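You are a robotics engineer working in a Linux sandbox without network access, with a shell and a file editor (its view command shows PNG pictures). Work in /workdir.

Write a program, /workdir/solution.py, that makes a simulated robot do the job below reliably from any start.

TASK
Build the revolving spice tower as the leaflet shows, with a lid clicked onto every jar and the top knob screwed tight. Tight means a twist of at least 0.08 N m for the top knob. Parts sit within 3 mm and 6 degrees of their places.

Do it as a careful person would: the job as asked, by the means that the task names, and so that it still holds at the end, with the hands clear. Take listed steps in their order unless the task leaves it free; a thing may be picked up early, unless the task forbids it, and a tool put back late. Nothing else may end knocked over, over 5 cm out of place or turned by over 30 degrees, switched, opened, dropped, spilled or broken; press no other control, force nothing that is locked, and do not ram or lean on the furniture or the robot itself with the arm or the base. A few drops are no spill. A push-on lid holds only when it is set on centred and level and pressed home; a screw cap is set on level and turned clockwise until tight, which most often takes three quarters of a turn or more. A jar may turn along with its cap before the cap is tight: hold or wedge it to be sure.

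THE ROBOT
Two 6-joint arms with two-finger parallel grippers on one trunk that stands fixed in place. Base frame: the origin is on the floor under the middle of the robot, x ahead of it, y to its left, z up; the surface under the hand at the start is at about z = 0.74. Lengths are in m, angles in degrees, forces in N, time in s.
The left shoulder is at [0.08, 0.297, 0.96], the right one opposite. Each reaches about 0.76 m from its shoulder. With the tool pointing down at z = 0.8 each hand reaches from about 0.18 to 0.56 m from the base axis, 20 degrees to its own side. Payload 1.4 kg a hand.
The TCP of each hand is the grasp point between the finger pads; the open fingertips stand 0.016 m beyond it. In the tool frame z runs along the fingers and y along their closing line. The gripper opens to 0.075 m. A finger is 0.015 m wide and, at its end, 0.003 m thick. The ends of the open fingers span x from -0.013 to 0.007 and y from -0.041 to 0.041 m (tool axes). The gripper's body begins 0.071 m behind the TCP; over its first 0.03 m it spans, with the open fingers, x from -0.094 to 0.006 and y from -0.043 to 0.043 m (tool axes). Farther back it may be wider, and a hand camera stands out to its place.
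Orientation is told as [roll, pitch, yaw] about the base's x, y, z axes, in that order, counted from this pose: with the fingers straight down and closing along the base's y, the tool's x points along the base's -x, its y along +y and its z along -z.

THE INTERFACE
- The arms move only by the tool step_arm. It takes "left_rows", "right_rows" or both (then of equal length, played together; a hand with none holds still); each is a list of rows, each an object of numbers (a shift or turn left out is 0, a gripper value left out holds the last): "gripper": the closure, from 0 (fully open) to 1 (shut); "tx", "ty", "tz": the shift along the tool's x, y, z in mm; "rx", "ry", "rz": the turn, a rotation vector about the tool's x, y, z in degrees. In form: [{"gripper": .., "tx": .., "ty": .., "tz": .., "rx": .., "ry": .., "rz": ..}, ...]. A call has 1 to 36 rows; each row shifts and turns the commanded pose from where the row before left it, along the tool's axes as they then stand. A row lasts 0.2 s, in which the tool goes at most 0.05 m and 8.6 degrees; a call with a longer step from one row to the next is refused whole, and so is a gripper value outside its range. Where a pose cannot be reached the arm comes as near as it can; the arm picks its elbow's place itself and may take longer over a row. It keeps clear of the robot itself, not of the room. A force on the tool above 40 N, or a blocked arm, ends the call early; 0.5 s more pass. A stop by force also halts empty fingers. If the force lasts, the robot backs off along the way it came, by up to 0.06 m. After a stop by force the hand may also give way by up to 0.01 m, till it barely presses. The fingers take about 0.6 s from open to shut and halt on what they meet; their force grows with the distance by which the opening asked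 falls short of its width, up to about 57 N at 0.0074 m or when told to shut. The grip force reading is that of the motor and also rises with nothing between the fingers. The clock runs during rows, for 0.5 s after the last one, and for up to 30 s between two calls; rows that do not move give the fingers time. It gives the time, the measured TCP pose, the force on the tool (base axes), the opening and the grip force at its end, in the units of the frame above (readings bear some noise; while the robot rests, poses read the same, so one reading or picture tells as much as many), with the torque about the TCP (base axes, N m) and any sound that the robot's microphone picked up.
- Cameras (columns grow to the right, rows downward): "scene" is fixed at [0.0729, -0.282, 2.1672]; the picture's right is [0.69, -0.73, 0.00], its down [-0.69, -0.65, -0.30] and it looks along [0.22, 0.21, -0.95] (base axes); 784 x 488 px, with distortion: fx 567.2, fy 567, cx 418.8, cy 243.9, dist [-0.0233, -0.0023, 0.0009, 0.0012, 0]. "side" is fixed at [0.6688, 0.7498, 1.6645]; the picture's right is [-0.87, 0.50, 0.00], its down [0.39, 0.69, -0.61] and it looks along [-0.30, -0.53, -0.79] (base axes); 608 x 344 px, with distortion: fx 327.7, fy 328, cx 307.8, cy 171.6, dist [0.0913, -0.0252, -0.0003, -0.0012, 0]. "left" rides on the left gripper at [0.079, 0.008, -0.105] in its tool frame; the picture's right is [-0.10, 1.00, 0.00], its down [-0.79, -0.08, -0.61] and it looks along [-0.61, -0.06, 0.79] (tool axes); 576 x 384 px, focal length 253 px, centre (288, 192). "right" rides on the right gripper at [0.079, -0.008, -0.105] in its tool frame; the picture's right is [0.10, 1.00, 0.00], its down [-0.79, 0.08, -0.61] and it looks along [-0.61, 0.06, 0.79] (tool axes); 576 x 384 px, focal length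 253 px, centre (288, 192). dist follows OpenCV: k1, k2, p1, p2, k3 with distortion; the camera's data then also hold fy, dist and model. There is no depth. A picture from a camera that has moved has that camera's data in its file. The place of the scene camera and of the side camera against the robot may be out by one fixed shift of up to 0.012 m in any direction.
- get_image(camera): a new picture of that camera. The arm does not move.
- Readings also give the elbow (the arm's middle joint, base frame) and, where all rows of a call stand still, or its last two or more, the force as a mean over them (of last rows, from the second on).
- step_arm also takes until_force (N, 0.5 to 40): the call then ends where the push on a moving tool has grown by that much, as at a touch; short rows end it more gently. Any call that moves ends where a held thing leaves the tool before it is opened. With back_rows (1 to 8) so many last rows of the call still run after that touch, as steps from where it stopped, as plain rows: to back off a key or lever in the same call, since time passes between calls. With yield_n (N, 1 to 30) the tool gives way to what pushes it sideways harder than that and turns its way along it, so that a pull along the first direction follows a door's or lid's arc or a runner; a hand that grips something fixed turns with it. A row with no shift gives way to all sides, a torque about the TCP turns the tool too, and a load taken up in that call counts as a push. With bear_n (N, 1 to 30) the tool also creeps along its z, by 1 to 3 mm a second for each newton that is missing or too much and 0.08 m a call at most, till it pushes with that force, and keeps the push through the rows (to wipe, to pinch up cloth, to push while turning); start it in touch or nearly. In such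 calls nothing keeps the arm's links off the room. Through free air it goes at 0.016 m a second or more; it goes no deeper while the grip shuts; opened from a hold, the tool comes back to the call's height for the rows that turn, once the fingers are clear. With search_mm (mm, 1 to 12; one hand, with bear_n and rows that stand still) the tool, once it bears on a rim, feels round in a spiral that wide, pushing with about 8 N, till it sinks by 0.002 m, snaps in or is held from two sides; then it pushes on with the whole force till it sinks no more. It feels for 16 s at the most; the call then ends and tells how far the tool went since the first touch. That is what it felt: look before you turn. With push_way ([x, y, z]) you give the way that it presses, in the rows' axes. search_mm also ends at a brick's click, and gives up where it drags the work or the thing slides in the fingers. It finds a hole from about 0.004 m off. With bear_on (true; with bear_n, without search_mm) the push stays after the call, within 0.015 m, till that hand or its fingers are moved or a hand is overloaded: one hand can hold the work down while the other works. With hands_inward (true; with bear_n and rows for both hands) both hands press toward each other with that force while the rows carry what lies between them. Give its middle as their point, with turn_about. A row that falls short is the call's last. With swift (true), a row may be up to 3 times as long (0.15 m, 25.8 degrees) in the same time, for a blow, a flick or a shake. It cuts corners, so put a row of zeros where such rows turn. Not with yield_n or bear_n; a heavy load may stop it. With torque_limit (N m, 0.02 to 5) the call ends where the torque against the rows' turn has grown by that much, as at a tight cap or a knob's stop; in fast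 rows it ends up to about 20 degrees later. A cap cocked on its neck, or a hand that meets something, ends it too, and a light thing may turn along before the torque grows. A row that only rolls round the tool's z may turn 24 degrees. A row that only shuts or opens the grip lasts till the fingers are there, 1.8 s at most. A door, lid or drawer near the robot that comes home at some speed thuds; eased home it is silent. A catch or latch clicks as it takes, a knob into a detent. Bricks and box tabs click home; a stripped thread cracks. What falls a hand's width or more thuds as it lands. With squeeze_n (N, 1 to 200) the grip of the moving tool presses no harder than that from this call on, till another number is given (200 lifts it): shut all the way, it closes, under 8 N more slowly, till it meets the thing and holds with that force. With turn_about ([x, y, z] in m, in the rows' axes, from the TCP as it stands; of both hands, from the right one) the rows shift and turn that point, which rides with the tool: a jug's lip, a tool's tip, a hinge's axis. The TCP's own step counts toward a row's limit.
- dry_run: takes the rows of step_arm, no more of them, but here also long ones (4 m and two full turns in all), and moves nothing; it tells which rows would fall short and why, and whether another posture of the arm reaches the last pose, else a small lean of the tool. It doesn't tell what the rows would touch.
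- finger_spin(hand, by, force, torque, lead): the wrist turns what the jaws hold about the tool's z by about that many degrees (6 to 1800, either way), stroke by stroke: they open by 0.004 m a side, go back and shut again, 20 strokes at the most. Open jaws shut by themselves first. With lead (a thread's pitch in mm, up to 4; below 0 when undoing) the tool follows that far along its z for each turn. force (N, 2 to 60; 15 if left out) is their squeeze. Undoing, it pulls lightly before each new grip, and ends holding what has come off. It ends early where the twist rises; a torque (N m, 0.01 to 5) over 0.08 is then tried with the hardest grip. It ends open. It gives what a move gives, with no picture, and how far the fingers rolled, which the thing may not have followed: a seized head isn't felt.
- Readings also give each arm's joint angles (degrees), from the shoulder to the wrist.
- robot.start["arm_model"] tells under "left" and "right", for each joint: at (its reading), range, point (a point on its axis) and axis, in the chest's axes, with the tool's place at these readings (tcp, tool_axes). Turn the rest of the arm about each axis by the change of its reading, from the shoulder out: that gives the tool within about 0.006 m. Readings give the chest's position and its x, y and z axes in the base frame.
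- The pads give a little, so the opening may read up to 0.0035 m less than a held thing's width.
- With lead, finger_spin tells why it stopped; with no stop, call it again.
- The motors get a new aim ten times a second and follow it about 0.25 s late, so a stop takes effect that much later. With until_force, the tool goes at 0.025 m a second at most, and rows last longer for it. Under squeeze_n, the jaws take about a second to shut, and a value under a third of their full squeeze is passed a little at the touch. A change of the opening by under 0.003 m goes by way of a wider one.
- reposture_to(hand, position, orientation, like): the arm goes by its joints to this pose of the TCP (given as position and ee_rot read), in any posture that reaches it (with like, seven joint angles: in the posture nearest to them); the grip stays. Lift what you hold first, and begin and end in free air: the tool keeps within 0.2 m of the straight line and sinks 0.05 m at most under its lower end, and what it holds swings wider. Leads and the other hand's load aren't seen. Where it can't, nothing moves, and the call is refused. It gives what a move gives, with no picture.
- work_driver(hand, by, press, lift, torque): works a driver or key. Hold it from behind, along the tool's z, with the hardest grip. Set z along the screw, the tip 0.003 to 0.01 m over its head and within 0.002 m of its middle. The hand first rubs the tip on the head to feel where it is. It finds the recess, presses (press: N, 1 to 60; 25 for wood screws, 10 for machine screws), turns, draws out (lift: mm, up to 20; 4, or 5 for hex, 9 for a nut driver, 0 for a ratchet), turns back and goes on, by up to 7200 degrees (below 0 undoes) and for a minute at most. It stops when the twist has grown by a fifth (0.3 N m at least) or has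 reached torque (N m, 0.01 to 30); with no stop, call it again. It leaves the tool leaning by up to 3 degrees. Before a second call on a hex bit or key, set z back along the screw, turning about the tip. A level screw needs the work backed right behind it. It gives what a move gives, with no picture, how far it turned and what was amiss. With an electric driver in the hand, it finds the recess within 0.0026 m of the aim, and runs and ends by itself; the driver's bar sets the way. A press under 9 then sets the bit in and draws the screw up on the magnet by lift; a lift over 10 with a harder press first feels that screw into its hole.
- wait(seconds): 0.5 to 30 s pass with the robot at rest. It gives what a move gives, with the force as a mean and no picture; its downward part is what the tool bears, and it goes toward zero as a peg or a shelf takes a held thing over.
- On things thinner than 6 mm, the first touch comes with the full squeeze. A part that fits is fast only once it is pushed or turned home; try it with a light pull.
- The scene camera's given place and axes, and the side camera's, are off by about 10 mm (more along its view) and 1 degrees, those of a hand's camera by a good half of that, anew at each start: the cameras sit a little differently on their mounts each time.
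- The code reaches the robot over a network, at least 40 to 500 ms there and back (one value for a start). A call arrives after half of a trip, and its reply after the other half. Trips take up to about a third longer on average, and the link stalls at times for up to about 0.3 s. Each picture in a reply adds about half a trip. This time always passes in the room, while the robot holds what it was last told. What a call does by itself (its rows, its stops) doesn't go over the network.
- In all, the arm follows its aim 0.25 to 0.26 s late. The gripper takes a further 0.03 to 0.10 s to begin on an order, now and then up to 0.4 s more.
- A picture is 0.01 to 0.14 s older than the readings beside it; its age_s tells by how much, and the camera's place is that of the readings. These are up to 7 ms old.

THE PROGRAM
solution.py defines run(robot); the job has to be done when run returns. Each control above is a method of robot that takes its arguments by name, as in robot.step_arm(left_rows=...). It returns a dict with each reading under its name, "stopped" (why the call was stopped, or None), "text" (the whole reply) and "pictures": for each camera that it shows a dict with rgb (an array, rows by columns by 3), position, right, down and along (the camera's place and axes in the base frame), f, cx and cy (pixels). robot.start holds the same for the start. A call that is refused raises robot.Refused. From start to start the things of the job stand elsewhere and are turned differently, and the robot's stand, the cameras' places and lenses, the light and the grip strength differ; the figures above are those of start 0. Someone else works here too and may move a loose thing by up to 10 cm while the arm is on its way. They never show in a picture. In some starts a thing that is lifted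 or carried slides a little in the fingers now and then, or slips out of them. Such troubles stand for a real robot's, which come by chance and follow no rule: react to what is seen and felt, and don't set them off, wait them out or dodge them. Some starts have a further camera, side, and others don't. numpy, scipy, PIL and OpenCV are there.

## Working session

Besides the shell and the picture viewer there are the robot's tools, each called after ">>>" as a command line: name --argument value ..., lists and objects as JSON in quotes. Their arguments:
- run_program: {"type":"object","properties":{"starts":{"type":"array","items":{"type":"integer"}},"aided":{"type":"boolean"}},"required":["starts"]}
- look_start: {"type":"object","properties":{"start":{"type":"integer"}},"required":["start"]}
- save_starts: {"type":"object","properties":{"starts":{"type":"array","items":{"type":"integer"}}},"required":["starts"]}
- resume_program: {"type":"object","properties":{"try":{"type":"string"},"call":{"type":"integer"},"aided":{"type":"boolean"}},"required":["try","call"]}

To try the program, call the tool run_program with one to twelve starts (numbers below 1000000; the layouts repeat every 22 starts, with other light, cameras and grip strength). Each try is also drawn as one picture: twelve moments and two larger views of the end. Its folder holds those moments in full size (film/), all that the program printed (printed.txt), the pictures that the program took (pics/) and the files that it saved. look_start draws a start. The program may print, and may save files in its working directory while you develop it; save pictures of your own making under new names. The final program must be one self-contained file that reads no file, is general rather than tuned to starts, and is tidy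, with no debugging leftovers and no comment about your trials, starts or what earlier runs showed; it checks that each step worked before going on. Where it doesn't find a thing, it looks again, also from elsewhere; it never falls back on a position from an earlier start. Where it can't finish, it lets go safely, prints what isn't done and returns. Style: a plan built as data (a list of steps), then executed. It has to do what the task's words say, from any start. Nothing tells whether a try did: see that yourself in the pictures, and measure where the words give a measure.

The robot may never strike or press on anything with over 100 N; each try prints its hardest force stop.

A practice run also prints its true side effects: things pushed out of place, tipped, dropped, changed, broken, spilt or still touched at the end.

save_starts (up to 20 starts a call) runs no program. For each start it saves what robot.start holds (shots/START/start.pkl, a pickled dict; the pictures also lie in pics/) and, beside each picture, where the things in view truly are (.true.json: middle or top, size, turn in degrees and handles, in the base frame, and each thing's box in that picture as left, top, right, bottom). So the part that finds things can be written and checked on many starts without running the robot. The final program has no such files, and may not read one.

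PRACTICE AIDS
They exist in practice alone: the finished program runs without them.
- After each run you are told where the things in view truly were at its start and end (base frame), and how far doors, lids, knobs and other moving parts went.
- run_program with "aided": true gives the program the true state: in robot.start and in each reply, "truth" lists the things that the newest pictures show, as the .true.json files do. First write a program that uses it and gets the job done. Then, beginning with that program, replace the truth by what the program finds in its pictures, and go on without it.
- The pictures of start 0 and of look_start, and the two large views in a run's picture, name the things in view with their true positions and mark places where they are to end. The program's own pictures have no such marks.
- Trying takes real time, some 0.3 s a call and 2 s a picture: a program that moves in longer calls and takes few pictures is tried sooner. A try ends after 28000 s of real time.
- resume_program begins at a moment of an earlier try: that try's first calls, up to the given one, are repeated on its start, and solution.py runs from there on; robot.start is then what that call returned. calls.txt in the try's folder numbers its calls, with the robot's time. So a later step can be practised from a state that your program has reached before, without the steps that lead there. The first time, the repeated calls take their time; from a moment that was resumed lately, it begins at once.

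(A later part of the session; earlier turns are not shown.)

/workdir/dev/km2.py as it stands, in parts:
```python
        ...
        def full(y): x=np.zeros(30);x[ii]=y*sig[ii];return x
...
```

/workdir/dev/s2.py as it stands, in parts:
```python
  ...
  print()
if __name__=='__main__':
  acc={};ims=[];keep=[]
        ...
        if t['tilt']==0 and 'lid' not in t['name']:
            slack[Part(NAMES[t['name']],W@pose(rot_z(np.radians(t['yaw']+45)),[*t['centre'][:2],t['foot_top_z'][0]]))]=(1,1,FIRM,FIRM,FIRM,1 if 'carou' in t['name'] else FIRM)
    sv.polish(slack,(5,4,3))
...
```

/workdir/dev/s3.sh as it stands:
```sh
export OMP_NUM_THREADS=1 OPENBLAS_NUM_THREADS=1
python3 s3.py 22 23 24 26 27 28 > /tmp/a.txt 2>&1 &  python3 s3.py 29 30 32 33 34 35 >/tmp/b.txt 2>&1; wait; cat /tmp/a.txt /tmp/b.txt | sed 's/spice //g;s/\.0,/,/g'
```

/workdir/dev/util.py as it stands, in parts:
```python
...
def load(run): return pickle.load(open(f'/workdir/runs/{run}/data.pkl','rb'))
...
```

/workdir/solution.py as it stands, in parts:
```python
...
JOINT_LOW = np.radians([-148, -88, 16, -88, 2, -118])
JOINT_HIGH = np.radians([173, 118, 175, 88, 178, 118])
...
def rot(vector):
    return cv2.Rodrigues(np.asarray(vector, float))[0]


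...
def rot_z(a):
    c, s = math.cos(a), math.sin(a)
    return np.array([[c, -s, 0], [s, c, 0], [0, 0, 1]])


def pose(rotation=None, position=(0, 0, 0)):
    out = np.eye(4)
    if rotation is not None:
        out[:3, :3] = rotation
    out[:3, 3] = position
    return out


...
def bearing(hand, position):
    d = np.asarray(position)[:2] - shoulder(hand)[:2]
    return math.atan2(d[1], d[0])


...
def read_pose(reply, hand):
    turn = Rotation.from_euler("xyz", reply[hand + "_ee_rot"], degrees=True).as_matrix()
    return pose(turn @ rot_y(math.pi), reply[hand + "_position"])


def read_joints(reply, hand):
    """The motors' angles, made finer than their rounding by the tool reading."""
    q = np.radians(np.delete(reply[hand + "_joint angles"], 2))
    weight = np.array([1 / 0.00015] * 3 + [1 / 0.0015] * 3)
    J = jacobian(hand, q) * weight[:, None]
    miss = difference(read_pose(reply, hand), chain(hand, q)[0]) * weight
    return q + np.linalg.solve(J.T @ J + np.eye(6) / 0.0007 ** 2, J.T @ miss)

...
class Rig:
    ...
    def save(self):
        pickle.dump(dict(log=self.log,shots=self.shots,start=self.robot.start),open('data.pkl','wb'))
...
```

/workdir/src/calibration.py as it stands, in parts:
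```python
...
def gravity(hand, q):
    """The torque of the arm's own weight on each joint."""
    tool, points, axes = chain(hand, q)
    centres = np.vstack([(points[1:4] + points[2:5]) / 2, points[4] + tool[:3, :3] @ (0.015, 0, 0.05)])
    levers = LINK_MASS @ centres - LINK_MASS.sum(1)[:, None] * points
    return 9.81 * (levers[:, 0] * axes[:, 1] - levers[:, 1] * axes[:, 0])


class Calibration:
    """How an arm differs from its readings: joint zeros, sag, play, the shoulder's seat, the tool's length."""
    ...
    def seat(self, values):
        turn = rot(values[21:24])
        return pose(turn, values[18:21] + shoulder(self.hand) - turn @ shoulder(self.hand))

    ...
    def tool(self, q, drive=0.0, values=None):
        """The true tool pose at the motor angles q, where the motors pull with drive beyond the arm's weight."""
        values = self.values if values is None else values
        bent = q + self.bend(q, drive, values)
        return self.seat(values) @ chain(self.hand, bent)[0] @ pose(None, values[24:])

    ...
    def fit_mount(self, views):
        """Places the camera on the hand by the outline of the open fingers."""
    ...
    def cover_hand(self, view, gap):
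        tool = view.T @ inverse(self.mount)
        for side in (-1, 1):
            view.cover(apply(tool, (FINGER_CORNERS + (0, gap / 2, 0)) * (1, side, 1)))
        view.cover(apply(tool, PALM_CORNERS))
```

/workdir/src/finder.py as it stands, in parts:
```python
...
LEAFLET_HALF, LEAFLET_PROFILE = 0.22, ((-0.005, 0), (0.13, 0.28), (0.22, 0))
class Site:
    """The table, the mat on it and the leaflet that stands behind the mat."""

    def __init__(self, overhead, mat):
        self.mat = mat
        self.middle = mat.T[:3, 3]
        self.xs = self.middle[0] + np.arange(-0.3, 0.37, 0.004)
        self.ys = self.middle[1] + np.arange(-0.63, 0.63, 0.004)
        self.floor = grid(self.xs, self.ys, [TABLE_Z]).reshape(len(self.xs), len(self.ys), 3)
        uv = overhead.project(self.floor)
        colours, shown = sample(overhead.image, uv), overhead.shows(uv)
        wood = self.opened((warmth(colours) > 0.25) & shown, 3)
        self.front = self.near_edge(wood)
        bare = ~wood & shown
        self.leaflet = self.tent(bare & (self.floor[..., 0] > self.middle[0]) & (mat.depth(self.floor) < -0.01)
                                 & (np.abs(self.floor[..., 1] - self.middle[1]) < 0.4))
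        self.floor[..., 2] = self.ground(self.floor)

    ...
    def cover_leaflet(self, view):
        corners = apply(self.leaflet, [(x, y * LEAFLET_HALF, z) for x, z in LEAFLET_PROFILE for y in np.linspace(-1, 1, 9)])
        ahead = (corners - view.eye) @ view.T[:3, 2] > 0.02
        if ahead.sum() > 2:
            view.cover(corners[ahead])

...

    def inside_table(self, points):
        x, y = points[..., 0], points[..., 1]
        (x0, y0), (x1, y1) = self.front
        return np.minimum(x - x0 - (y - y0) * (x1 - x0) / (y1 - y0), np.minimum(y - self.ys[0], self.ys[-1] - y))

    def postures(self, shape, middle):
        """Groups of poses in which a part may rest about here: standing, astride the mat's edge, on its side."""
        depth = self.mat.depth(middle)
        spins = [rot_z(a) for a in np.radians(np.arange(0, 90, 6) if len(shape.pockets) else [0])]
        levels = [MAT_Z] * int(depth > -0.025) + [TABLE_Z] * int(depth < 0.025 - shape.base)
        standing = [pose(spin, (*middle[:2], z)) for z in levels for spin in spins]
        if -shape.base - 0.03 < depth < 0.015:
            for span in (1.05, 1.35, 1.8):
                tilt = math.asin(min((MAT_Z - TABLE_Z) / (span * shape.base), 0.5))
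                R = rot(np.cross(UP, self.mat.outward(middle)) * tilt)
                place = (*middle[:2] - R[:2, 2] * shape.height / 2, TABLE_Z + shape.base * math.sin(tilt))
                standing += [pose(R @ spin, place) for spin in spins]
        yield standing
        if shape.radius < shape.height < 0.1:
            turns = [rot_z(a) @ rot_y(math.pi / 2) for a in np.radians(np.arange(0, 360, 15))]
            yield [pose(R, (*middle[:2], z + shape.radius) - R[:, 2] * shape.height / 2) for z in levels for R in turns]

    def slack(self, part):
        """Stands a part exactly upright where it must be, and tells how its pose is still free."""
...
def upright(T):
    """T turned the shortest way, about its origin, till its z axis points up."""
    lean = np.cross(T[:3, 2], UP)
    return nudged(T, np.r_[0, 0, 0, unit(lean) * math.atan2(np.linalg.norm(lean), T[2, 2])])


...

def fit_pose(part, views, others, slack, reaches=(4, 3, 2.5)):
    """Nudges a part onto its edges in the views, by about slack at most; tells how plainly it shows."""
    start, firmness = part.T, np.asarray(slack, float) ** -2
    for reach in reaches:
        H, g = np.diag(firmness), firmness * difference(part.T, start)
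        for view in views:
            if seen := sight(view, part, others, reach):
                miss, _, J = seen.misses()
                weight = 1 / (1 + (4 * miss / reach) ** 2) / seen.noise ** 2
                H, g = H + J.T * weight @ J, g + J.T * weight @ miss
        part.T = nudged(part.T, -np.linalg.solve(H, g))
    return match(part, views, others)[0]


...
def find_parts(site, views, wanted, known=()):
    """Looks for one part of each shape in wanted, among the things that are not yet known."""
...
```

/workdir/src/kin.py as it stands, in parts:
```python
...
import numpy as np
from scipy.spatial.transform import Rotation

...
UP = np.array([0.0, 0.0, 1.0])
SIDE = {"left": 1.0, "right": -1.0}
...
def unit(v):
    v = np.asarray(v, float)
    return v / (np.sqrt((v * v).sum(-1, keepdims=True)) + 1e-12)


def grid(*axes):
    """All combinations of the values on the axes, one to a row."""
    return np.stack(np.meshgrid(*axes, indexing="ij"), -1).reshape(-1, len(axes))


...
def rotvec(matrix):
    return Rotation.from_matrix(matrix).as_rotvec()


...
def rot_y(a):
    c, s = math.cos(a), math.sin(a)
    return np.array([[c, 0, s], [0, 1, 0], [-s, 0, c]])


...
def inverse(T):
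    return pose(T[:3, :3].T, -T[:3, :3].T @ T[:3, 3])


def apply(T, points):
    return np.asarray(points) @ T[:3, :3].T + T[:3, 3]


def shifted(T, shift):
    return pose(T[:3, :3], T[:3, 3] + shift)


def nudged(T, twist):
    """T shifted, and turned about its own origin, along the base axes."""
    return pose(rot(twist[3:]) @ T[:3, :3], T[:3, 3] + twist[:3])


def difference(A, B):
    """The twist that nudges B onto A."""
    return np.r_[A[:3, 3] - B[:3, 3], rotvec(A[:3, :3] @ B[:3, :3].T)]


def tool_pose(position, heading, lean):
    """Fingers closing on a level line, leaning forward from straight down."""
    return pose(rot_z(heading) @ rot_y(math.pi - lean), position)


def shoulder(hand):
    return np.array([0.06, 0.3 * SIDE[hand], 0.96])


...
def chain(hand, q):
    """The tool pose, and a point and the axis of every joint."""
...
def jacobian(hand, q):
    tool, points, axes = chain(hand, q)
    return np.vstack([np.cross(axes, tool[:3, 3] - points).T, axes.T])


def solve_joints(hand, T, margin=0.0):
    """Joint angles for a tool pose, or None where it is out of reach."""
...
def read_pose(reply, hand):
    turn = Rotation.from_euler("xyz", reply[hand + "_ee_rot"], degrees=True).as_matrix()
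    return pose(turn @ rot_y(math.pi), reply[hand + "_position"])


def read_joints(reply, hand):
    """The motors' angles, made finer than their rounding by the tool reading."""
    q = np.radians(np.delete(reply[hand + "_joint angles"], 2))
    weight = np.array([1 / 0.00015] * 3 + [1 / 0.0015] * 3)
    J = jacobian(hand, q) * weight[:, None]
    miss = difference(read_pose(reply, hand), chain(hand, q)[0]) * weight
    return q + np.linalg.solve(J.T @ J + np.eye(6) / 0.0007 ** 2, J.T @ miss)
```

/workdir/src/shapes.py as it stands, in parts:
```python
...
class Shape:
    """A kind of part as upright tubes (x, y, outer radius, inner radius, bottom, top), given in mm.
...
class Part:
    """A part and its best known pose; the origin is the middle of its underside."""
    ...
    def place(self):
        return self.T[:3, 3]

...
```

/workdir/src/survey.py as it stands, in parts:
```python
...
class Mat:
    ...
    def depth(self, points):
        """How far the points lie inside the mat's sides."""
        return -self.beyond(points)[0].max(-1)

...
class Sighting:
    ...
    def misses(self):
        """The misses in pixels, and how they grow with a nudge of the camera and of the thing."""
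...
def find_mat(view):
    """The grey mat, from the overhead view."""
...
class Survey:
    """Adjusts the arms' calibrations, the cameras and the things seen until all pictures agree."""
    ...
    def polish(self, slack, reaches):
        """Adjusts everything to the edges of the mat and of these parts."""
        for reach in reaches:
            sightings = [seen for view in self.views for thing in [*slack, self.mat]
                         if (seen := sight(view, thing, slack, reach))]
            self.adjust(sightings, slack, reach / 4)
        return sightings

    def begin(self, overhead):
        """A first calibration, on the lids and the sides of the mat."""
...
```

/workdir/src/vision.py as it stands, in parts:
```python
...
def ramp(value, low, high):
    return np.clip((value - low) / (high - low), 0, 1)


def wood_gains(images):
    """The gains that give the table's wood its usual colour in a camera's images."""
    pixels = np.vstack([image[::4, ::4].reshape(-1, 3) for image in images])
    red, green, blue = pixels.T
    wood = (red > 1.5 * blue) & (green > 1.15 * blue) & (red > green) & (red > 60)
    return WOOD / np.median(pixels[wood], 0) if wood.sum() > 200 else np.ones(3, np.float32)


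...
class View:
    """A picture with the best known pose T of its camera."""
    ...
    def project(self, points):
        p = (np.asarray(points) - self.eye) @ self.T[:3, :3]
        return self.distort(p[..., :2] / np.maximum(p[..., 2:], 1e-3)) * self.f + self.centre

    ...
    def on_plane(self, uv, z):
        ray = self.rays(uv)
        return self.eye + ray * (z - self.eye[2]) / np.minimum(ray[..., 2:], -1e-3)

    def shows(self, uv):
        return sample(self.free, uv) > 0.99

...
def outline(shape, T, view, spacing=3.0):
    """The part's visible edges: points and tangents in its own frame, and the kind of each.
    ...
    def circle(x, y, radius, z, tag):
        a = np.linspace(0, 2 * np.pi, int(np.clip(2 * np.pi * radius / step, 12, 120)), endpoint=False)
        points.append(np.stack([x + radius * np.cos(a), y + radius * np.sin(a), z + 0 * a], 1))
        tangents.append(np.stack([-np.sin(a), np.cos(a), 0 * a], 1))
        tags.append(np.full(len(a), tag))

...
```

```bash
cd /workdir && cat > src/arm.py <<'E'

# ---------------------------------------------------------------- moving an arm

FRICTION = np.radians([0.29, 0.4, 0.4, 0.4, 0.38, 0.33])
FRICTION_BY_LOAD = np.radians([0, 0.06, 0.05, 0.05, 0.05, 0])


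class Trouble(Exception):
    """A step did not go as it should."""


class Link:
    """The robot and its latest readings."""

    def __init__(self, robot):
        self.robot, self.reply = robot, robot.start

    def call(self, control, **arguments):
        try:
            self.reply = getattr(self.robot, control)(**arguments)
        except self.robot.Refused as refusal:
            raise Trouble(f"the robot refused a move: {refusal}") from None
        return self.reply

    def picture(self, camera):
        return self.robot.get_image(camera=camera)["pictures"][camera]


class Arm:
    """An arm, steered by the angles that its motors aim at.

    A joint rests short of its aim by its friction, so the aim is led by that much in the way it last moved.
    """

    def __init__(self, link, hand):
        self.link, self.hand, self.gains = link, hand, 1
        first = View(hand, link.reply["pictures"][hand])
        self.calibration = Calibration(hand, inverse(read_pose(link.reply, hand)) @ first.T)
        self.aim, self.way, self.bias = self.q, np.zeros(6), np.zeros(6)
        self.held = self.hold = None

    @property
    def q(self):
        return read_joints(self.link.reply, self.hand)

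    @property
    def gap(self):
        return self.link.reply[self.hand + "_finger_gap"]

    @property
    def T(self):
        q = self.q
        return self.calibration.tool(q, STIFFNESS * (self.aim - q))

    def joints(self, T):
        q = self.calibration.joints(T, -0.02)
        if q is None:
            raise Trouble("a pose is out of reach")
        return q

    def synchronise(self, lift=0.0):
        """Makes the robot's aim a known one, at the start and after a stopped move."""
        T = shifted(chain(self.hand, self.q)[0], UP * lift)
        aim = solve_joints(self.hand, T, -0.1)
        self.aim = self.q if aim is None else aim
        T = chain(self.hand, self.aim)[0]
        turn = Rotation.from_matrix(T[:3, :3] @ rot_y(math.pi)).as_euler("xyz", degrees=True)
        self.link.call("reposture_to", hand=self.hand, position=T[:3, 3].tolist(), orientation=turn.tolist(),
                       like=np.insert(np.degrees(self.aim), 2, 0).tolist())
        self.way, self.bias = np.zeros(6), np.zeros(6)

    def play(self, aims):
        """Runs through these aims, a row to each, or more where the step is too long for one."""
        rows, before = [], chain(self.hand, self.aim)[0]
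        for aim in aims:
            for part in np.linspace(self.aim, aim, 2 + int(row_share(self.hand, self.aim, aim) / 0.9))[1:]:
                after = chain(self.hand, part)[0]
                step = inverse(before) @ after
                values = np.r_[step[:3, 3] / MM, np.degrees(rotvec(step[:3, :3]))]
                rows.append(dict(zip(("tx", "ty", "tz", "rx", "ry", "rz"), values.tolist())))
                before = after
            self.aim = aim
        for first in range(0, len(rows), 36):
            if stopped := self.link.call("step_arm", **{self.hand + "_rows": rows[first:first + 36]})["stopped"]:
                self.synchronise(0.01)
                raise Trouble(f"the {self.hand} arm was stopped: {stopped}")

    def fingers(self, gap, squeeze=200):
        rows = [{"gripper": float(np.clip(1 - gap / FULL_GAP, 0, 1))}]
        self.link.call("step_arm", squeeze_n=squeeze, **{self.hand + "_rows": rows})

    def friction(self, q):
        return FRICTION + FRICTION_BY_LOAD * np.abs(gravity(self.hand, q))

    def led(self, path, start):
        """The aims that make the joints follow a path."""
        aims, turned = [], start.copy()
        for q in path:
            moving = np.abs(q - turned) > 0.0006
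            self.way = np.where(moving, np.sign(q - turned), self.way)
            turned = np.where(moving, q, turned)
            aims.append(q + self.bias + 0.8 * self.way * self.friction(q))
        return aims

    def learn(self, before):
        """After a move through free air: takes what the joints still lack into their lead."""
        q = self.q
        friction = self.friction(q)
        self.bias = np.clip(self.aim - q - 0.8 * self.way * friction, -2 * friction, 2 * friction)

    def travel(self, corners, pace=0.8):
        """Goes through these joint angles, easing in and out of each leg."""
        path, start = [], self.q
        for a, b in zip([start, *corners], corners):
            count = math.ceil(1.25 * row_share(self.hand, a, b, 6) / pace) + 1
            time = np.linspace(0, 1, count + 1)[1:]
            path += list(a + np.outer(0.55 * time + 0.45 * (1 - np.cos(np.pi * time)) / 2, b - a))
        self.bias = np.zeros(6)
        self.play(self.led(path + path[-1:], start))
        self.learn(start)

    def line(self, start, end, step):
        """Joint angles along the straight way between two tool poses."""
        twist = difference(end, start)
        count = math.ceil(max(np.linalg.norm(twist[:3]) / step, np.linalg.norm(twist[3:]) / 0.1, 1e-6))
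        return [self.joints(nudged(start, twist * k / count)) for k in range(1, count + 1)]

    def glide(self, T, step=0.008, free=True):
        before = self.q
        path = self.line(self.T, T, step)
        self.play(self.led(path + path[-1:], before))
        if free:
            self.learn(before)

    def settle(self, T, tolerance, point=(0, 0, 0), tries=6):
        """Creeps up to T till this point of the tool lies within tolerance of its place."""
        log = []
        for _ in range(tries):
            miss = apply(T, point) - apply(self.T, point)
            log.append((miss * 1e3).round(1).tolist())
            if np.linalg.norm(miss * (1, 1, 0.6)) < tolerance:
                break
            before = self.q
            wanted = before + self.joints(T) - self.joints(self.T)
            aim = self.led([wanted], before)[0]
            self.play([aim - 0.7 * self.way * self.friction(before), aim, aim])
            self.learn(before)
            stuck = (np.abs(wanted - before) > 0.001) & (np.abs(self.q - before) < 0.3 * np.abs(wanted - before))
            self.bias += 0.15 * stuck * self.way * self.friction(before)
        DEBUG("settle", log)

    def pushing(self, q, point, force, torque=(0, 0, 0)):
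        """How far the aim must lie beyond q for the hand to press at a point with this force and torque."""
        lever = point - self.calibration.tool(q)[:3, 3]
        return jacobian(self.hand, q + self.calibration.values[:6]).T @ np.r_[force, np.cross(lever, force) + torque] / STIFFNESS

    def look(self):
        view = View(self.hand, self.link.picture(self.hand), self.gains)
        view.q = self.q
        view.drive = STIFFNESS * (self.aim - view.q)
        view.T = self.T @ self.calibration.mount
        return view


def row_share(hand, a, b, pieces=1):
    """How many of the longest rows the way between two sets of joint angles takes."""
    poses = [chain(hand, q)[0] for q in np.linspace(a, b, pieces + 1)]
    twists = np.array([difference(after, before) for before, after in zip(poses, poses[1:])])
    return pieces * max(np.linalg.norm(twists[:, :3], axis=1).max() / 0.05,
                        np.linalg.norm(twists[:, 3:], axis=1).max() / math.radians(8.6))
E
cat > src/space.py <<'E'

# ---------------------------------------------------------------- keeping clear

JOINT_MARGIN = math.radians(3)
CHEST = np.array([(-0.3, -0.39, 0.85), (0.155, 0.39, 0.905)]), np.array([(-0.2, -0.09, 0.0), (0.12, 0.09, 0.9)])


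def finger_balls():
    """Balls (x, y, z, radius) that fill a finger whose inner face is at y = 0."""
    balls = []
    for z in (14.5, 11, 7, 3, -2, -7, -13, -20, -28, -37, -47, -58):
        radius = np.interp(z, (-52, -16, -8, 14), (25, 10, 7, 3)) / 2
        back = np.interp(z, (-70, 12, 16), (-88, -9, -5))
        xs = np.linspace(back + radius, 6 - radius, int((6 - back) / max(1.3 * radius, 4)) + 1)
        balls += [(x, radius, z, radius) for x in xs]
    return np.array(balls) * MM


FINGER_BALLS = finger_balls()
PALM_BALLS = MM * np.vstack([grid(np.linspace(-87, -1, 10), np.linspace(-36, 36, 9), [-71], [7]),
                             grid([-74, -44, -14], [-25, 0, 25], [-92], [20]), grid([-44], [0], [-125, -166], [42])])


def part_balls(shape):
    """Points on a part's outside, as balls without size."""
    rings = [(x, y, outer, z) for x, y, outer, _, bottom, top in shape.tubes
             for z in np.linspace(bottom, top, 2 + int((top - bottom) / 0.015))]
    return np.array([(x + r * math.cos(a), y + r * math.sin(a), z, 0) for x, y, r, z in rings
                     for a in np.linspace(0, 2 * np.pi, 8 + int(r / 0.003), endpoint=False)])


def moved_balls(T, balls):
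    return np.hstack([apply(T, balls[:, :3]), balls[:, 3:]])


def hand_balls(arm, gap):
    finger = FINGER_BALLS + (0, gap / 2, 0, 0)
    camera = np.array([0.079, 0.008 * SIDE[arm.hand], -0.105, 0.02])
    return np.vstack([finger, finger * (1, -1, 1, 1), PALM_BALLS, np.linspace(camera, (0, 0, -0.11, 0.012), 5)])


def distance_to(part, points):
    local = apply(inverse(part.T), points)[:, None]
    x, y, outer, inner, bottom, top = part.shape.tubes.T
    radial = np.hypot(local[..., 0] - x, local[..., 1] - y)
    aside = np.maximum(radial - outer, np.where(inner > 0, inner, -1) - radial)
    above = np.maximum(local[..., 2] - top, bottom - local[..., 2])
    return (np.hypot(np.maximum(aside, 0), np.maximum(above, 0)) + np.minimum(np.maximum(aside, above), 0)).min(1)


class Space:
    """The room that the table, the leaflet, the robot's chest and these parts leave to an arm."""

    def __init__(self, site, parts):
        self.site, self.parts = site, list(parts)
        self.middles = np.array([part.middle for part in self.parts]).reshape(-1, 3)
        self.sizes = np.array([math.hypot(part.shape.radius, part.shape.height / 2) for part in self.parts])

    def headroom(self, balls):
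        """The least distance from the balls to the table and the mat."""
        points = balls[:, :3]
        distances = [np.where(inside > 0, points[:, 2] - level, np.hypot(inside, np.maximum(points[:, 2] - level, 0)))
                     for inside, level in ((self.site.behind_front(points), TABLE_Z), (self.site.mat.depth(points), MAT_Z))]
        return (np.minimum(*distances) - balls[:, 3]).min()

    def room(self, balls, enough=0.04):
        """The least distance from the balls to anything but the table and the mat."""
        points, radii = balls[:, :3], balls[:, 3]
        x, y, z = apply(inverse(self.site.leaflet), points).T
        back, height = LEAFLET_PROFILE[1]
        distances = [np.max([(z * back - x * height) / math.hypot(back, height), -x, np.abs(y) - LEAFLET_HALF, z - height], 0)]
        distances += [np.linalg.norm(points - points.clip(*box), axis=1) for box in CHEST]
        low, high = (points - radii[:, None]).min(0), (points + radii[:, None]).max(0)
        near = np.linalg.norm(self.middles - self.middles.clip(low, high), axis=1) < self.sizes + enough
        distances += [distance_to(self.parts[k], points) for k in np.nonzero(near)[0]]
        return min(enough, (np.min(distances, 0) - radii).min())

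    def body(self, arm, q, balls):
        """The hand's balls and those of the forearm, where they are at these joint angles."""
        values = arm.calibration.values
        joints = apply(arm.calibration.seat(values), chain(arm.hand, q + values[:6])[1])
        forearm = np.hstack([np.linspace(joints[2], joints[3], 6), np.full((6, 1), 0.042)])
        return np.vstack([moved_balls(arm.calibration.tool(q), balls), forearm])

    def clearance(self, arm, q, balls):
        body = self.body(arm, q, balls)
        return min(self.room(body), self.headroom(body))

    def route(self, arm, goal, balls, margin=0.025):
        """Joint angles through which the arm gets to the goal without touching anything."""
        ends = [arm.q, goal]
        nodes = ends + [q for end in ends for q in retreats(arm.hand, end) if self.clearance(arm, q, balls) > margin]
        room = [min(margin, self.clearance(arm, q, balls) - 0.003) for q in ends] + [margin] * len(nodes)
        lengths = np.array([[np.linalg.norm((a - b) * (5, 4, 4, 2.5, 2, 1)) + 0.5 for a in nodes] for b in nodes])
        clear = set()
        while True:
            previous = dijkstra(lengths, indices=0, return_predecessors=True)[1]
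            if previous[1] < 0:
                raise Trouble(f"there is no free way for the {arm.hand} arm")
            way = [1]
            while way[0]:
                way.insert(0, previous[way[0]])
            for i, j in (leg for leg in zip(way, way[1:]) if leg not in clear):
                shares = np.linspace(0, 1, 3 + int(lengths[i, j] / 0.2))[1:-1]
                needed = np.minimum(margin, np.minimum(room[i] + 0.02 * shares * lengths[i, j],
                                                       room[j] + 0.02 * (1 - shares) * lengths[i, j]))
                if any(self.clearance(arm, nodes[i] + share * (nodes[j] - nodes[i]), balls) < need
                       for share, need in zip(shares, needed)):
                    lengths[i, j] = lengths[j, i] = 0
                    break
                clear.add((i, j))
            else:
                return [nodes[k] for k in way[1:]]


def retreats(hand, q):
    """Joint angles with the tool raised, or drawn toward the shoulder, from where it is at q."""
    T = chain(hand, q)[0]
    inward = unit((shoulder(hand) - T[:3, 3]) * (1, 1, 0))
    poses = (shifted(T, UP * up + inward * back) for up in (0.02, 0.05, 0.1, 0.16, 0.24) for back in (-0.05, 0, 0.06, 0.14))
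    return [q for q in (solve_joints(hand, T, JOINT_MARGIN) for T in poses) if q is not None]
E
python3 - <<'E'
p='/workdir/src/kin.py';s=open(p).read()
s=s.replace("from scipy.spatial","from scipy.sparse.csgraph import dijkstra\nfrom scipy.spatial");open(p,'w').write(s)
p='/workdir/src/finder.py';s=open(p).read()
a=s.index("    def inside_table");b=s.index("    def postures")
s=s[:a]+'''    def behind_front(self, points):
        (x0, y0), (x1, y1) = self.front
        return points[..., 0] - x0 - (points[..., 1] - y0) * (x1 - x0) / (y1 - y0)

    def inside_table(self, points):
        return np.min([self.behind_front(points), points[..., 1] - self.ys[0], self.ys[-1] - points[..., 1]], 0)

'''+s[b:]
s=s.replace('''def fit_pose(part, views, others, slack, reaches=(4, 3, 2.5)):
    """Nudges a part onto its edges in the views, by about slack at most; tells how plainly it shows."""
    start, firmness = part.T, np.asarray(slack, float) ** -2
    for reach in reaches:
        H, g = np.diag(firmness), firmness * difference(part.T, start)
''','''def fit_pose(part, views, others, slack, reaches=(4, 3, 2.5), frame=None):
    """Nudges a part onto its edges in the views, and tells how plainly it then shows.

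    slack is how far it may shift along, and turn about, the axes of the frame (the base's if left out).
    """
    start, loose = part.T, np.diag(np.asarray(slack, float))
    if frame is not None:
        R = frame[:3, :3]
        loose = np.block([[R, np.cross(R.T, part.place - frame[:3, 3]).T], [0 * R, R]]) @ loose
    firmness = np.linalg.inv(loose).T @ np.linalg.inv(loose)
    for reach in reaches:
        H, g = firmness, firmness @ difference(part.T, start)
''')
open(p,'w').write(s)
E
cd dev; cat > t5.py <<'E'
import os;os.environ['MODS']='kin shapes vision calibration survey finder'
from s2 import *
# where does a hand camera see the table, for a few tool poses?
d=load('005_start23');v=View('left',d['start']['pictures']['left']);cal=Calibration('left',inverse(read_pose(d['start'],'left'))@v.T)
for lean,z in((-40,.98),(-30,.98),(-20,.98),(0,.98),(20,.98),(40,1.0)):
    rs=[r for r in np.arange(0,.7,.01) if solve_joints('left',tool_pose(shoulder('left')*[1,1,0]+[r,0,z],0,np.radians(lean)),.09) is not None]
    v.T=tool_pose([0,0,z],0,np.radians(lean))@cal.mount
    print(lean,rs[0],rs[-1],v.eye,v.on_plane(np.array([[288,5],[288,90],[288,160],[288,280],[5,90]]),.75)[:,:2].round(2).tolist())
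E
python3 t5.py
```

```text
Traceback (most recent call last):
  File "/workdir/dev/t5.py", line 8, in <module>
    print(lean,rs[0],rs[-1],v.eye,v.on_plane(np.array([[288,5],[288,90],[288,160],[288,280],[5,90]]),.75)[:,:2].round(2).tolist())
               ~~^^^
IndexError: list index out of range
```

```bash
cd /workdir/dev; sed -i 's/rs\[0\],rs\[-1\]/rs[:1],rs[-1:]/; s/((-40,.98),/((-30,.9),(-20,.92),/' t5.py; python3 t5.py | sed 's/np.float64//g'
```

```text
-30 [(0.0)] [(0.22)] [-0.015  0.008  1.03 ] [[-0.17, 0.01], [-0.09, 0.0], [-0.01, -0.01], [0.13, -0.02], [-0.12, -0.31]]
-20 [(0.02)] [(0.27)] [-0.037  0.008  1.045] [[-0.14, 0.01], [-0.06, 0.0], [0.02, -0.01], [0.18, -0.02], [-0.09, -0.32]]
-30 [] [] [-0.015  0.008  1.11 ] [[-0.21, 0.01], [-0.11, -0.0], [-0.01, -0.01], [0.17, -0.02], [-0.15, -0.41]]
-20 [] [] [-0.037  0.008  1.105] [[-0.16, 0.01], [-0.06, -0.0], [0.03, -0.01], [0.23, -0.03], [-0.1, -0.38]]
0 [(0.1)] [(0.35000000000000003)] [-0.078  0.008  1.085] [[-0.07, 0.01], [0.02, -0.0], [0.12, -0.01], [0.43, -0.04], [-0.02, -0.36]]
20 [(0.07)] [(0.5)] [-0.109  0.008  1.052] [[0.01, 0.01], [0.11, -0.0], [0.26, -0.01], [1.18, -0.1], [0.07, -0.37]]
40 [(0.08)] [(0.58)] [-0.127  0.008  1.03 ] [[0.12, 0.01], [0.29, -0.0], [0.66, -0.03], [277.22, -22.29], [0.21, -0.47]]
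```

```bash
cd /workdir && cat > src/grasps.py <<'E'

# ---------------------------------------------------------------- choosing a grasp

PAD = np.array([0, 0, 0.009])
FINGER_END = MM * np.array([(6, 0, 16), (-5, 0, 16), (-9, 0, 12)])

# Where the pads go on each part, in mm: (off its axis, height of the fingers' lowest point, width).
GRIPS = {
    LARGE_CAROUSEL: [(46, 6, 51.4)],
    SMALL_CAROUSEL: [(0, 36, 24), (0, 46, 24)],
    LARGE_JAR: [(0, 22, 44), (0, 33, 44)],
    SMALL_JAR: [(0, 18, 36), (0, 26, 36)],
    LARGE_LID: [(0, 2.2, 46)],
    SMALL_LID: [(0, 2.2, 38)],
    SPACER: [(0, 36, 22), (0, 42, 22)],
    KNOB: [(0, 11, 32)],
}


class Grasp:
    """A way to hold a part: T is the tool's pose in the part's frame."""

    def __init__(self, shape, grip, lean, rank):
        off, lowest, self.width = np.array(grip) * MM
        self.shape, self.lean = shape, lean
        R = tool_pose((0, 0, 0), 0, lean)[:3, :3]
        self.T = pose(R, (-off - (R @ PAD)[0], 0, lowest - (FINGER_END @ R[2]).min()))
        self.spins = np.radians(np.arange(0, 360, 90 if off else 7.5))
        self.cost = rank + abs(lean) / 2


def grasps(shape, leans=range(0, 66, 4)):
    return [Grasp(shape, grip, math.radians(lean), rank) for rank, grip in enumerate(GRIPS[shape]) for lean in leans]


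class Reach:
    """How an arm gets to a grasp: the tool's pose T, and the pose above it from which it comes."""

    def __init__(self, arm, grasp, T, above, gap, cost):
        self.arm, self.grasp, self.T, self.above, self.gap, self.cost = arm, grasp, T, above, gap, cost


def strain(q):
    """How awkward a posture is: a swung or rolled wrist, and joints near their ends."""
    spare = np.minimum(q - JOINT_LOW, JOINT_HIGH - q)
    return (q[4] - math.pi / 2) ** 2 + 0.3 * q[5] ** 2 + 2 * (ramp(spare, 0.35, 0) ** 2).sum()


def find_reach(arm, space, part_pose, grasp, lift, plays, spins=None):
    """The easiest way to bring a grasp along lift to a part in this pose, or None.

    plays are the widths by which the fingers may open beyond the part, best first.
    """
    options = []
    for spin in grasp.spins if spins is None else spins:
        T = part_pose @ pose(rot_z(spin)) @ grasp.T
        if solve_joints(arm.hand, T, -0.2) is not None or np.linalg.norm(T[:3, 3] - shoulder(arm.hand)) > 0.4:
            ends = [arm.calibration.joints(T, JOINT_MARGIN)]
            if ends[0] is not None and (top := arm.calibration.joints(shifted(T, lift), JOINT_MARGIN)) is not None:
                options.append((max(strain(ends[0]), strain(top)), T))
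    best = None
    for cost, T in sorted(options, key=lambda option: option[0]):
        if best and cost >= best.cost:
            break
        path = [arm.calibration.joints(shifted(T, share * lift))
                for share in np.linspace(0, 1, 2 + int(np.linalg.norm(lift) / 0.02))]
        if any(q is None for q in path):
            continue
        for rank, play in enumerate(plays):
            balls, room = hand_balls(arm, min(grasp.width + play, FULL_GAP)), 1
            for q in path:
                body = space.body(arm, q, balls)
                room = min(room, space.room(body, 0.015)) if space.headroom(body) > 0.0008 else 0
                if room < 0.0018:
                    break
            else:
                total = cost + 0.4 * rank + 1.5 * ramp(room, 0.012, 0) ** 2
                if not best or total < best.cost:
                    best = Reach(arm, grasp, T, shifted(T, lift), min(grasp.width + play, FULL_GAP), total)
    return best


def viewpoint(arm, space, target, turn=0.0, height=0.23):
    """Joint angles from which the hand's camera looks down at a place as steeply as it can, or None."""
    balls = hand_balls(arm, FULL_GAP)
    for lean in np.radians(np.arange(-5, 61, 5)):
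        for share in (1, 0.5, 0):
            T = tool_pose((0, 0, target[2] + height), bearing(arm.hand, target) + share * turn, lean)
            camera = T @ arm.calibration.mount
            ray = camera[:3, :3] @ (0, -0.4, 1)
            T = shifted(T, target - camera[:3, 3] - ray * (target[2] - camera[2, 3]) / ray[2])
            q = arm.calibration.joints(T, 2 * JOINT_MARGIN)
            if q is not None and space.clearance(arm, q, balls) > 0.025:
                return q
    return None
E
cat > src/bench.py <<'E'

# ---------------------------------------------------------------- the bench and what lies on it

# Places to look at first: ahead of the mat's middle, to the arm's own side, and the turn of the view in degrees.
SURVEY = ((-0.18, 0.46, 20), (0.02, 0.48, -20), (0.2, 0.38, 10), (0.12, 0.18, -20),
          (-0.02, 0.25, 25), (-0.19, 0.27, -20), (-0.19, 0.06, 15), (0.02, 0.0, 0))
TOWER_ROOM = Shape("room for the tower", "brown", 0, [(0, 0, 130, 0, 0, 180)])


class Bench:
    """The two arms, and what they know of the things before them."""

    def __init__(self, robot):
        self.link = Link(robot)
        self.arms = {hand: Arm(self.link, hand) for hand in SIDE}
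        self.parts, self.views = [], []
        self.site = self.overhead = self.out = None

    def space(self, *without):
        return Space(self.site, [part for part in self.parts if part not in without])

    @staticmethod
    def rest(arm):
        side = SIDE[arm.hand]
        return solve_joints(arm.hand, tool_pose((0.12, 0.56 * side, 1.0), math.radians(75) * side, math.radians(10)))

    def go(self, arm, q, space=None):
        """Takes an arm, with what it holds, to these joint angles; the other one makes way first."""
        if self.out not in (None, arm):
            self.park()
        self.out = arm
        balls = hand_balls(arm, arm.gap)
        if arm.held:
            balls = np.vstack([balls, moved_balls(arm.hold, part_balls(arm.held.shape))])
        arm.travel((space or self.space(arm.held)).route(arm, q, balls))

    def park(self, space=None):
        if self.out:
            self.go(self.out, self.rest(self.out), space)
            self.out = None

    def look(self, arm):
        view = arm.look()
        arm.calibration.cover_hand(view, arm.gap)
        self.site.cover_leaflet(view)
        return view

    def survey(self):
        """Looks the bench over from both hands, calibrates the arms on what they see and finds the parts."""
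        for arm in self.arms.values():
            arm.synchronise(0.02)
            arm.travel([self.rest(arm)])
        picture = self.link.picture("scene")
        overhead = View("scene", picture, wood_gains([np.float32(picture["rgb"])]))
        mat = find_mat(overhead)
        if mat is None:
            raise Trouble("the mat is not to be seen")
        space, views = Space(Site(overhead, mat), [Part(TOWER_ROOM, mat.T)]), [overhead]
        for arm in self.arms.values():
            own, side = [], SIDE[arm.hand]
            for ahead, aside, turn in SURVEY:
                q = viewpoint(arm, space, apply(mat.T, (ahead, aside * side, 0)), math.radians(turn) * side)
                if q is not None:
                    self.go(arm, q, space)
                    own.append(arm.look())
            self.park(space)
            arm.gains = wood_gains([view.image for view in own])
            arm.calibration.fit_mount(own)
            for view in own:
                view.image *= arm.gains
                view.T = arm.calibration.tool(view.q, view.drive) @ arm.calibration.mount
                arm.calibration.cover_hand(view, FULL_GAP)
            views += own
        survey = Survey(views, {hand: arm.calibration for hand, arm in self.arms.items()}, mat)
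        survey.begin(overhead)
        self.site, self.overhead, self.views = Site(overhead, mat), overhead, views
        for view in views:
            self.site.cover_leaflet(view)
        self.parts = find_parts(self.site, views, [shape for shape in SHAPES for _ in range(shape.count)])
        S = survey.polish({part: self.site.slack(part) for part in self.parts}, (4, 3, 2.5))
        DEBUG("survey", len(views), len(self.parts), np.median(np.abs(np.concatenate([s.misses()[0] for s in S]))), min(p.score for p in self.parts))
E
cat > dev/dbg.py <<'E'

import pickle, os, time, traceback
from PIL import Image
np.set_printoptions(precision=2, suppress=True, linewidth=200)
_B = []
def DEBUG(*a):
    with open('log.txt', 'a') as f: print('%.0f' % _B[0].link.reply['t'] if _B else '', *[round(float(x),3) if isinstance(x,(float,np.floating)) else x for x in a], file=f)
def SAVE(bench, name, **more):
    st = dict(arms={h: dict(values=a.calibration.values, mount=a.calibration.mount, gains=a.gains, aim=a.aim, way=a.way, bias=a.bias, hold=a.hold, held=bench.parts.index(a.held) if a.held else None) for h, a in bench.arms.items()},
              parts=[(p.shape.name, {k:v for k,v in p.__dict__.items() if k!='shape' and not isinstance(v,Part)}) for p in bench.parts], mat=bench.site.mat.T, site={k: v for k, v in bench.site.__dict__.items() if k != 'mat'},
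              out=bench.out.hand if bench.out else None, overhead=bench.overhead.T, t=bench.link.reply['t'], **more)
    pickle.dump(st, open(name + '.pkl', 'wb')); DEBUG('saved', name, 'call', bench.link.robot.n)
def LOAD(bench, st):
    bench.site = Site.__new__(Site); bench.site.__dict__.update(st['site']); bench.site.mat = Mat(st['mat'])
    bench.parts = []
    for n, d in st['parts']:
        p = Part([s for s in SHAPES if s.name == n][0], None); p.__dict__.update(d); bench.parts.append(p)
    for h, d in st['arms'].items():
        a = bench.arms[h]; a.calibration.values, a.calibration.mount = d['values'], d['mount']
        a.gains, a.aim, a.way, a.bias, a.hold = d['gains'], d['aim'], d['way'], d['bias'], d['hold']; a.held = None if d['held'] is None else bench.parts[d['held']]
    bench.out = bench.arms.get(st['out']); bench.overhead = View.__new__(View); bench.overhead.T = st['overhead']
class Counter:
    def __init__(self, robot): self.r = robot; self.n = 0; self.start = robot.start; self.Refused = robot.Refused; self.truth=None
    def __getattr__(self, k):
        def f(**kw):
            self.n += 1; r = getattr(self.r, k)(**kw); self.truth = r.get('truth', self.truth)
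            extra = {k: v for k, v in r.items() if k not in self.known and not k.startswith(('left', 'right', 'chest'))}
            if extra: DEBUG('EXTRA', extra)
            if k!='get_image' and not r['text'].startswith('t:'): DEBUG('TEXT', r['text'].split('\nt:')[0][:200])
            return r
        return f
    known = {'stopped', 'text', 't', 'truth', 'pictures'}
def TRUTH(bench, *names, near=None):
    bench.link.picture('scene')
    for t in bench.link.robot.truth or []:
        if any(n in t['name'] for n in names) and (near is None or np.linalg.norm(np.array(t['centre'][:2]) - near[:2]) < .1): DEBUG('  truth', t['name'], t['centre'], t['yaw'], t['tilt'], t['foot_top_z'])
def SNAP(view, parts, name):
    o = cv2.resize(view.image.clip(0, 255).astype(np.uint8), None, fx=2, fy=2, interpolation=cv2.INTER_CUBIC)
    for p in parts:
        for w in view.project(apply(p.T, outline(p.shape, p.T, view, 4)[0])):
            w = np.clip(w * 2 + .5, -9999, 9999); cv2.circle(o, (int(w[0] * 16), int(w[1] * 16)), 12, (0, 255, 0), -1, cv2.LINE_AA, 4)
    Image.fromarray(o).save('s%04.0f_%s.jpg' % (_B[0].link.reply['t'], name.replace(' ', '_')), quality=88)
E
cat > dev/exp4.py <<'E'
def choose(b,part,goal,lift,spins=None):
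    best=None
    for arm in b.arms.values():
        for g in grasps(part.shape):
            if best and g.cost>best[0]: continue
            up=part.axis*(part.shape.height-GRIPS[part.shape][0][1]*MM+.025)
            r=find_reach(arm,b.space(),part.T,g,up,(.018,.01))
            if not r: continue
            s=find_reach(arm,b.space(part),goal,g,UP*lift,(.01,),spins)
            if s and (not best or g.cost+r.cost+s.cost<best[0]): best=(g.cost+r.cost+s.cost,r,s)
    return best
def pick(b,part,r):
    arm=r.arm;arm.fingers(r.gap);b.go(arm,arm.joints(r.above))
    v=b.look(arm);T0=part.T;sc=fit_pose(part,[v],b.parts,(.003,.003,.0005,FIRM,FIRM,.02 if len(part.shape.pockets) else FIRM));DEBUG('hover',part.shape.name,sc,(part.T-T0)[:3,3]*1e3)
    T=shifted(r.T,(part.T-T0)[:3,3]);near=shifted(T,(r.above-r.T)[:3,3]*.15)
    arm.glide(near);arm.settle(T,.0008)
    before=arm.T;arm.fingers(0);DEBUG('gap',arm.gap*1e3,b.link.reply[arm.hand+'_finger_force'],difference(arm.T,before)*1e3)
    arm.held=part;arm.hold=inverse(before)@part.T;arm.hold[1,3]=(inverse(T)@part.T)[1,3]
    arm.glide(r.above);inhand(b,arm,'lift')
def inhand(b,arm,name):
    part=arm.held;v=b.look(arm);part.T=T0=arm.T@arm.hold
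    sc=fit_pose(part,[v],b.parts,(.003,.001,.003,.02,.15,.02),(10,6,4,3,2.5),arm.T@pose(None,PAD));d=difference(part.T,T0);R=rot_z(math.atan2(-arm.T[0,1],arm.T[1,1]))
    DEBUG('inhand',name,sc,d[:3]@R*1e3,np.degrees(d[3:]@R));SNAP(v,[part],name);arm.hold=inverse(arm.T)@part.T
def level(arm,s,goal):
    # tool pose putting held part upright at goal, with the planned heading
    P=upright(s.T@arm.hold);P[:3,3]=goal[:3,3];return P@inverse(arm.hold)
def where(arm,goal):
    P=arm.T@arm.hold;R=rot_z(math.atan2(-arm.T[0,1],arm.T[1,1]));return (P[:3,3]-goal[:3,3])@R*1e3
def insert(b,s,goal,entry,lift):
    arm=s.arm;part=arm.held;T=level(arm,s,goal);b.go(arm,arm.joints(shifted(T,UP*lift)));inhand(b,arm,'above');T=level(arm,s,goal)
    arm.glide(shifted(T,UP*(entry+.008)));arm.settle(shifted(T,UP*(entry+.004)),.0005,arm.hold[:3,3])
    for z in [entry-.004,entry-.01]+([entry-.016,entry-.03,.08,.02,.005] if entry>.05 else [])+[-.002]:
        arm.glide(shifted(T,UP*z),.003 if z>entry-.02 else .008,free=False);w=where(arm,goal);DEBUG('down',z*1e3,w)
        if w[2]-z*1e3>7: break
    inhand(b,arm,'down');return T
def release(b,s):
    arm=s.arm;arm.aim,a=arm.aim,arm.q+arm.bias;arm.play([a]);arm.fingers(s.gap);arm.held=None;arm.glide(s.above,.015)
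def run(robot):
    b=Bench(Counter(robot));_B.append(b)
    try:
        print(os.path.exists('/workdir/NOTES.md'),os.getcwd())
        b.survey();SAVE(b,'survey')
        of=lambda sh:[p for p in b.parts if p.shape is sh]
        foot,car=of(FOOT)[0],of(LARGE_CAROUSEL)[0];goal=shifted(foot.T,UP*.010)
        c,r,s=choose(b,car,goal,.19,np.radians(np.arange(0,360,7.5)));DEBUG('plan',r.arm.hand,math.degrees(r.grasp.lean),c)
        pick(b,car,r);SAVE(b,'held');insert(b,s,goal,.168,.19);release(b,s);TRUTH(b,'foot','large car');arm=s.arm
        b.go(arm,viewpoint(arm,b.space(),foot.place));v=b.look(arm);car.T=upright(car.T);DEBUG(fit_pose(car,[v],b.parts,(.003,.003,.003,FIRM,FIRM,.1)),(car.place-foot.place)*1e3);SNAP(v,[car,foot],'car');SAVE(b,'car')
        opts=[(o,j,g) for j in of(LARGE_JAR)[:2] for k in car.shape.pockets if (o:=choose(b,j,g:=car.T@pose(None,(k[0],k[1],.004)),.08))]
        (c,r,s),jar,goal=min(opts,key=lambda o:o[0][0]);DEBUG('plan',r.arm.hand,math.degrees(r.grasp.lean),c,len(opts))
        pick(b,jar,r);insert(b,s,goal,.011,.08);release(b,s);TRUTH(b,'large',near=foot.place);jar.T=goal;SAVE(b,'jar')
        goal=shifted(jar.T,UP*.0445)
        (c,r,s),lid=min([(o,j) for j in of(LARGE_LID) if (o:=choose(b,j,goal,.04))],key=lambda o:o[0][0]);DEBUG('plan',r.arm.hand,math.degrees(r.grasp.lean),c)
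        pick(b,lid,r);insert(b,s,goal,.0105,.04);SAVE(b,'lid',goal=goal);arm=s.arm;q=arm.q;p=lid.place
        for F in (2,4,7,10,14,18):
            arm.play(list(np.linspace(arm.aim,q+arm.bias+arm.pushing(q,p,-UP*F),4)[1:]));DEBUG('press',F,where(arm,goal),b.link.reply[arm.hand+'_force'])
            if np.linalg.norm(where(arm,goal))>12: break
        arm.play(list(np.linspace(arm.aim,arm.q+arm.bias,4)[1:]));inhand(b,arm,'pressed');release(b,s);TRUTH(b,'large',near=foot.place)
    except Exception: DEBUG(traceback.format_exc())
E
cat > dev/mk.sh <<'E'
cd /workdir; cat src/{kin,shapes,vision,calibration,survey,finder,arm,space,grasps,bench}.py $(ls src/{handling,job}.py 2>/dev/null) dev/dbg.py "$@" > solution.py
E
cat > dev/fake.py <<'E'
# runs solution.py offline against a perfect kinematic robot with recorded pictures: catches slips of the pen
import sys,pickle,os;sys.path[:0]=['/workdir/dev'];os.makedirs('/tmp/fk',exist_ok=True);os.chdir('/tmp/fk');open('log.txt','w')
exec(compile(open('/workdir/solution.py').read(),'/workdir/solution.py','exec'))
class Fake:
    class Refused(Exception): pass
    def __init__(s):
        s.d=pickle.load(open('/workdir/runs/005_start22/data.pkl','rb'));s.start=s.d['start'];s.T={h:read_pose(s.start,h) for h in SIDE};s.g={h:.075 for h in SIDE};s.t=0;s.k=0
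    def rep(s):
        r=dict(t=s.t,stopped=None,text='t:')
        for h,T in s.T.items():
            r[h+'_position']=T[:3,3];r[h+'_ee_rot']=Rotation.from_matrix(T[:3,:3]@rot_y(math.pi)).as_euler('xyz',degrees=True);r[h+'_joint angles']=np.insert(np.degrees(solve_joints(h,T,-1)),2,0)
            r[h+'_finger_gap']=s.g[h];r[h+'_finger_force']=0;r[h+'_force']=[0,0,0];r[h+'_moment']=[0,0,0]
        return r
    def step_arm(s,left_rows=(),right_rows=(),**k):
        for h,rows in(('left',left_rows),('right',right_rows)):
            for w in rows:
                v=np.array([w.get(k,0) for k in('tx','ty','tz','rx','ry','rz')],float);assert np.linalg.norm(v[:3])<=50 and np.linalg.norm(v[3:])<=8.6,v
                s.T[h]=s.T[h]@pose(rot(np.radians(v[3:])),v[:3]/1e3);s.t+=.2
                if 'gripper' in w:s.g[h]=.075*(1-w['gripper'])
        s.t+=.8;return s.rep()
    def reposture_to(s,hand,position,orientation,like):
        s.T[hand]=read_pose({hand+'_position':position,hand+'_ee_rot':orientation},hand);return s.rep()
    def get_image(s,camera):
        S=[x for x in s.d['shots'] if x['cam']==camera and x['tag']!='grip'];s.k+=1;return dict(pictures={camera:S[s.k%len(S)]['pic']})
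if __name__=='__main__': run(Fake());print(open('log.txt').read())
E
bash dev/mk.sh dev/exp4.py; time python3 dev/fake.py
```

```text
True /tmp/fk
68 Traceback (most recent call last):
  File "/workdir/solution.py", line 1571, in run
    b.survey();SAVE(b,'survey')
    ~~~~~~~~^^
  File "/workdir/solution.py", line 1487, in survey
    DEBUG("survey", len(views), len(self.parts), np.median(np.abs(np.concatenate([s.misses()[0] for s in S]))), min(p.score for p in self.parts))
                                                                                                                ~~~^^^^^^^^^^^^^^^^^^^^^^^^^^^^^
ValueError: min() iterable argument is empty


real	0m37.370s
user	0m36.839s
sys	0m0.301s
```

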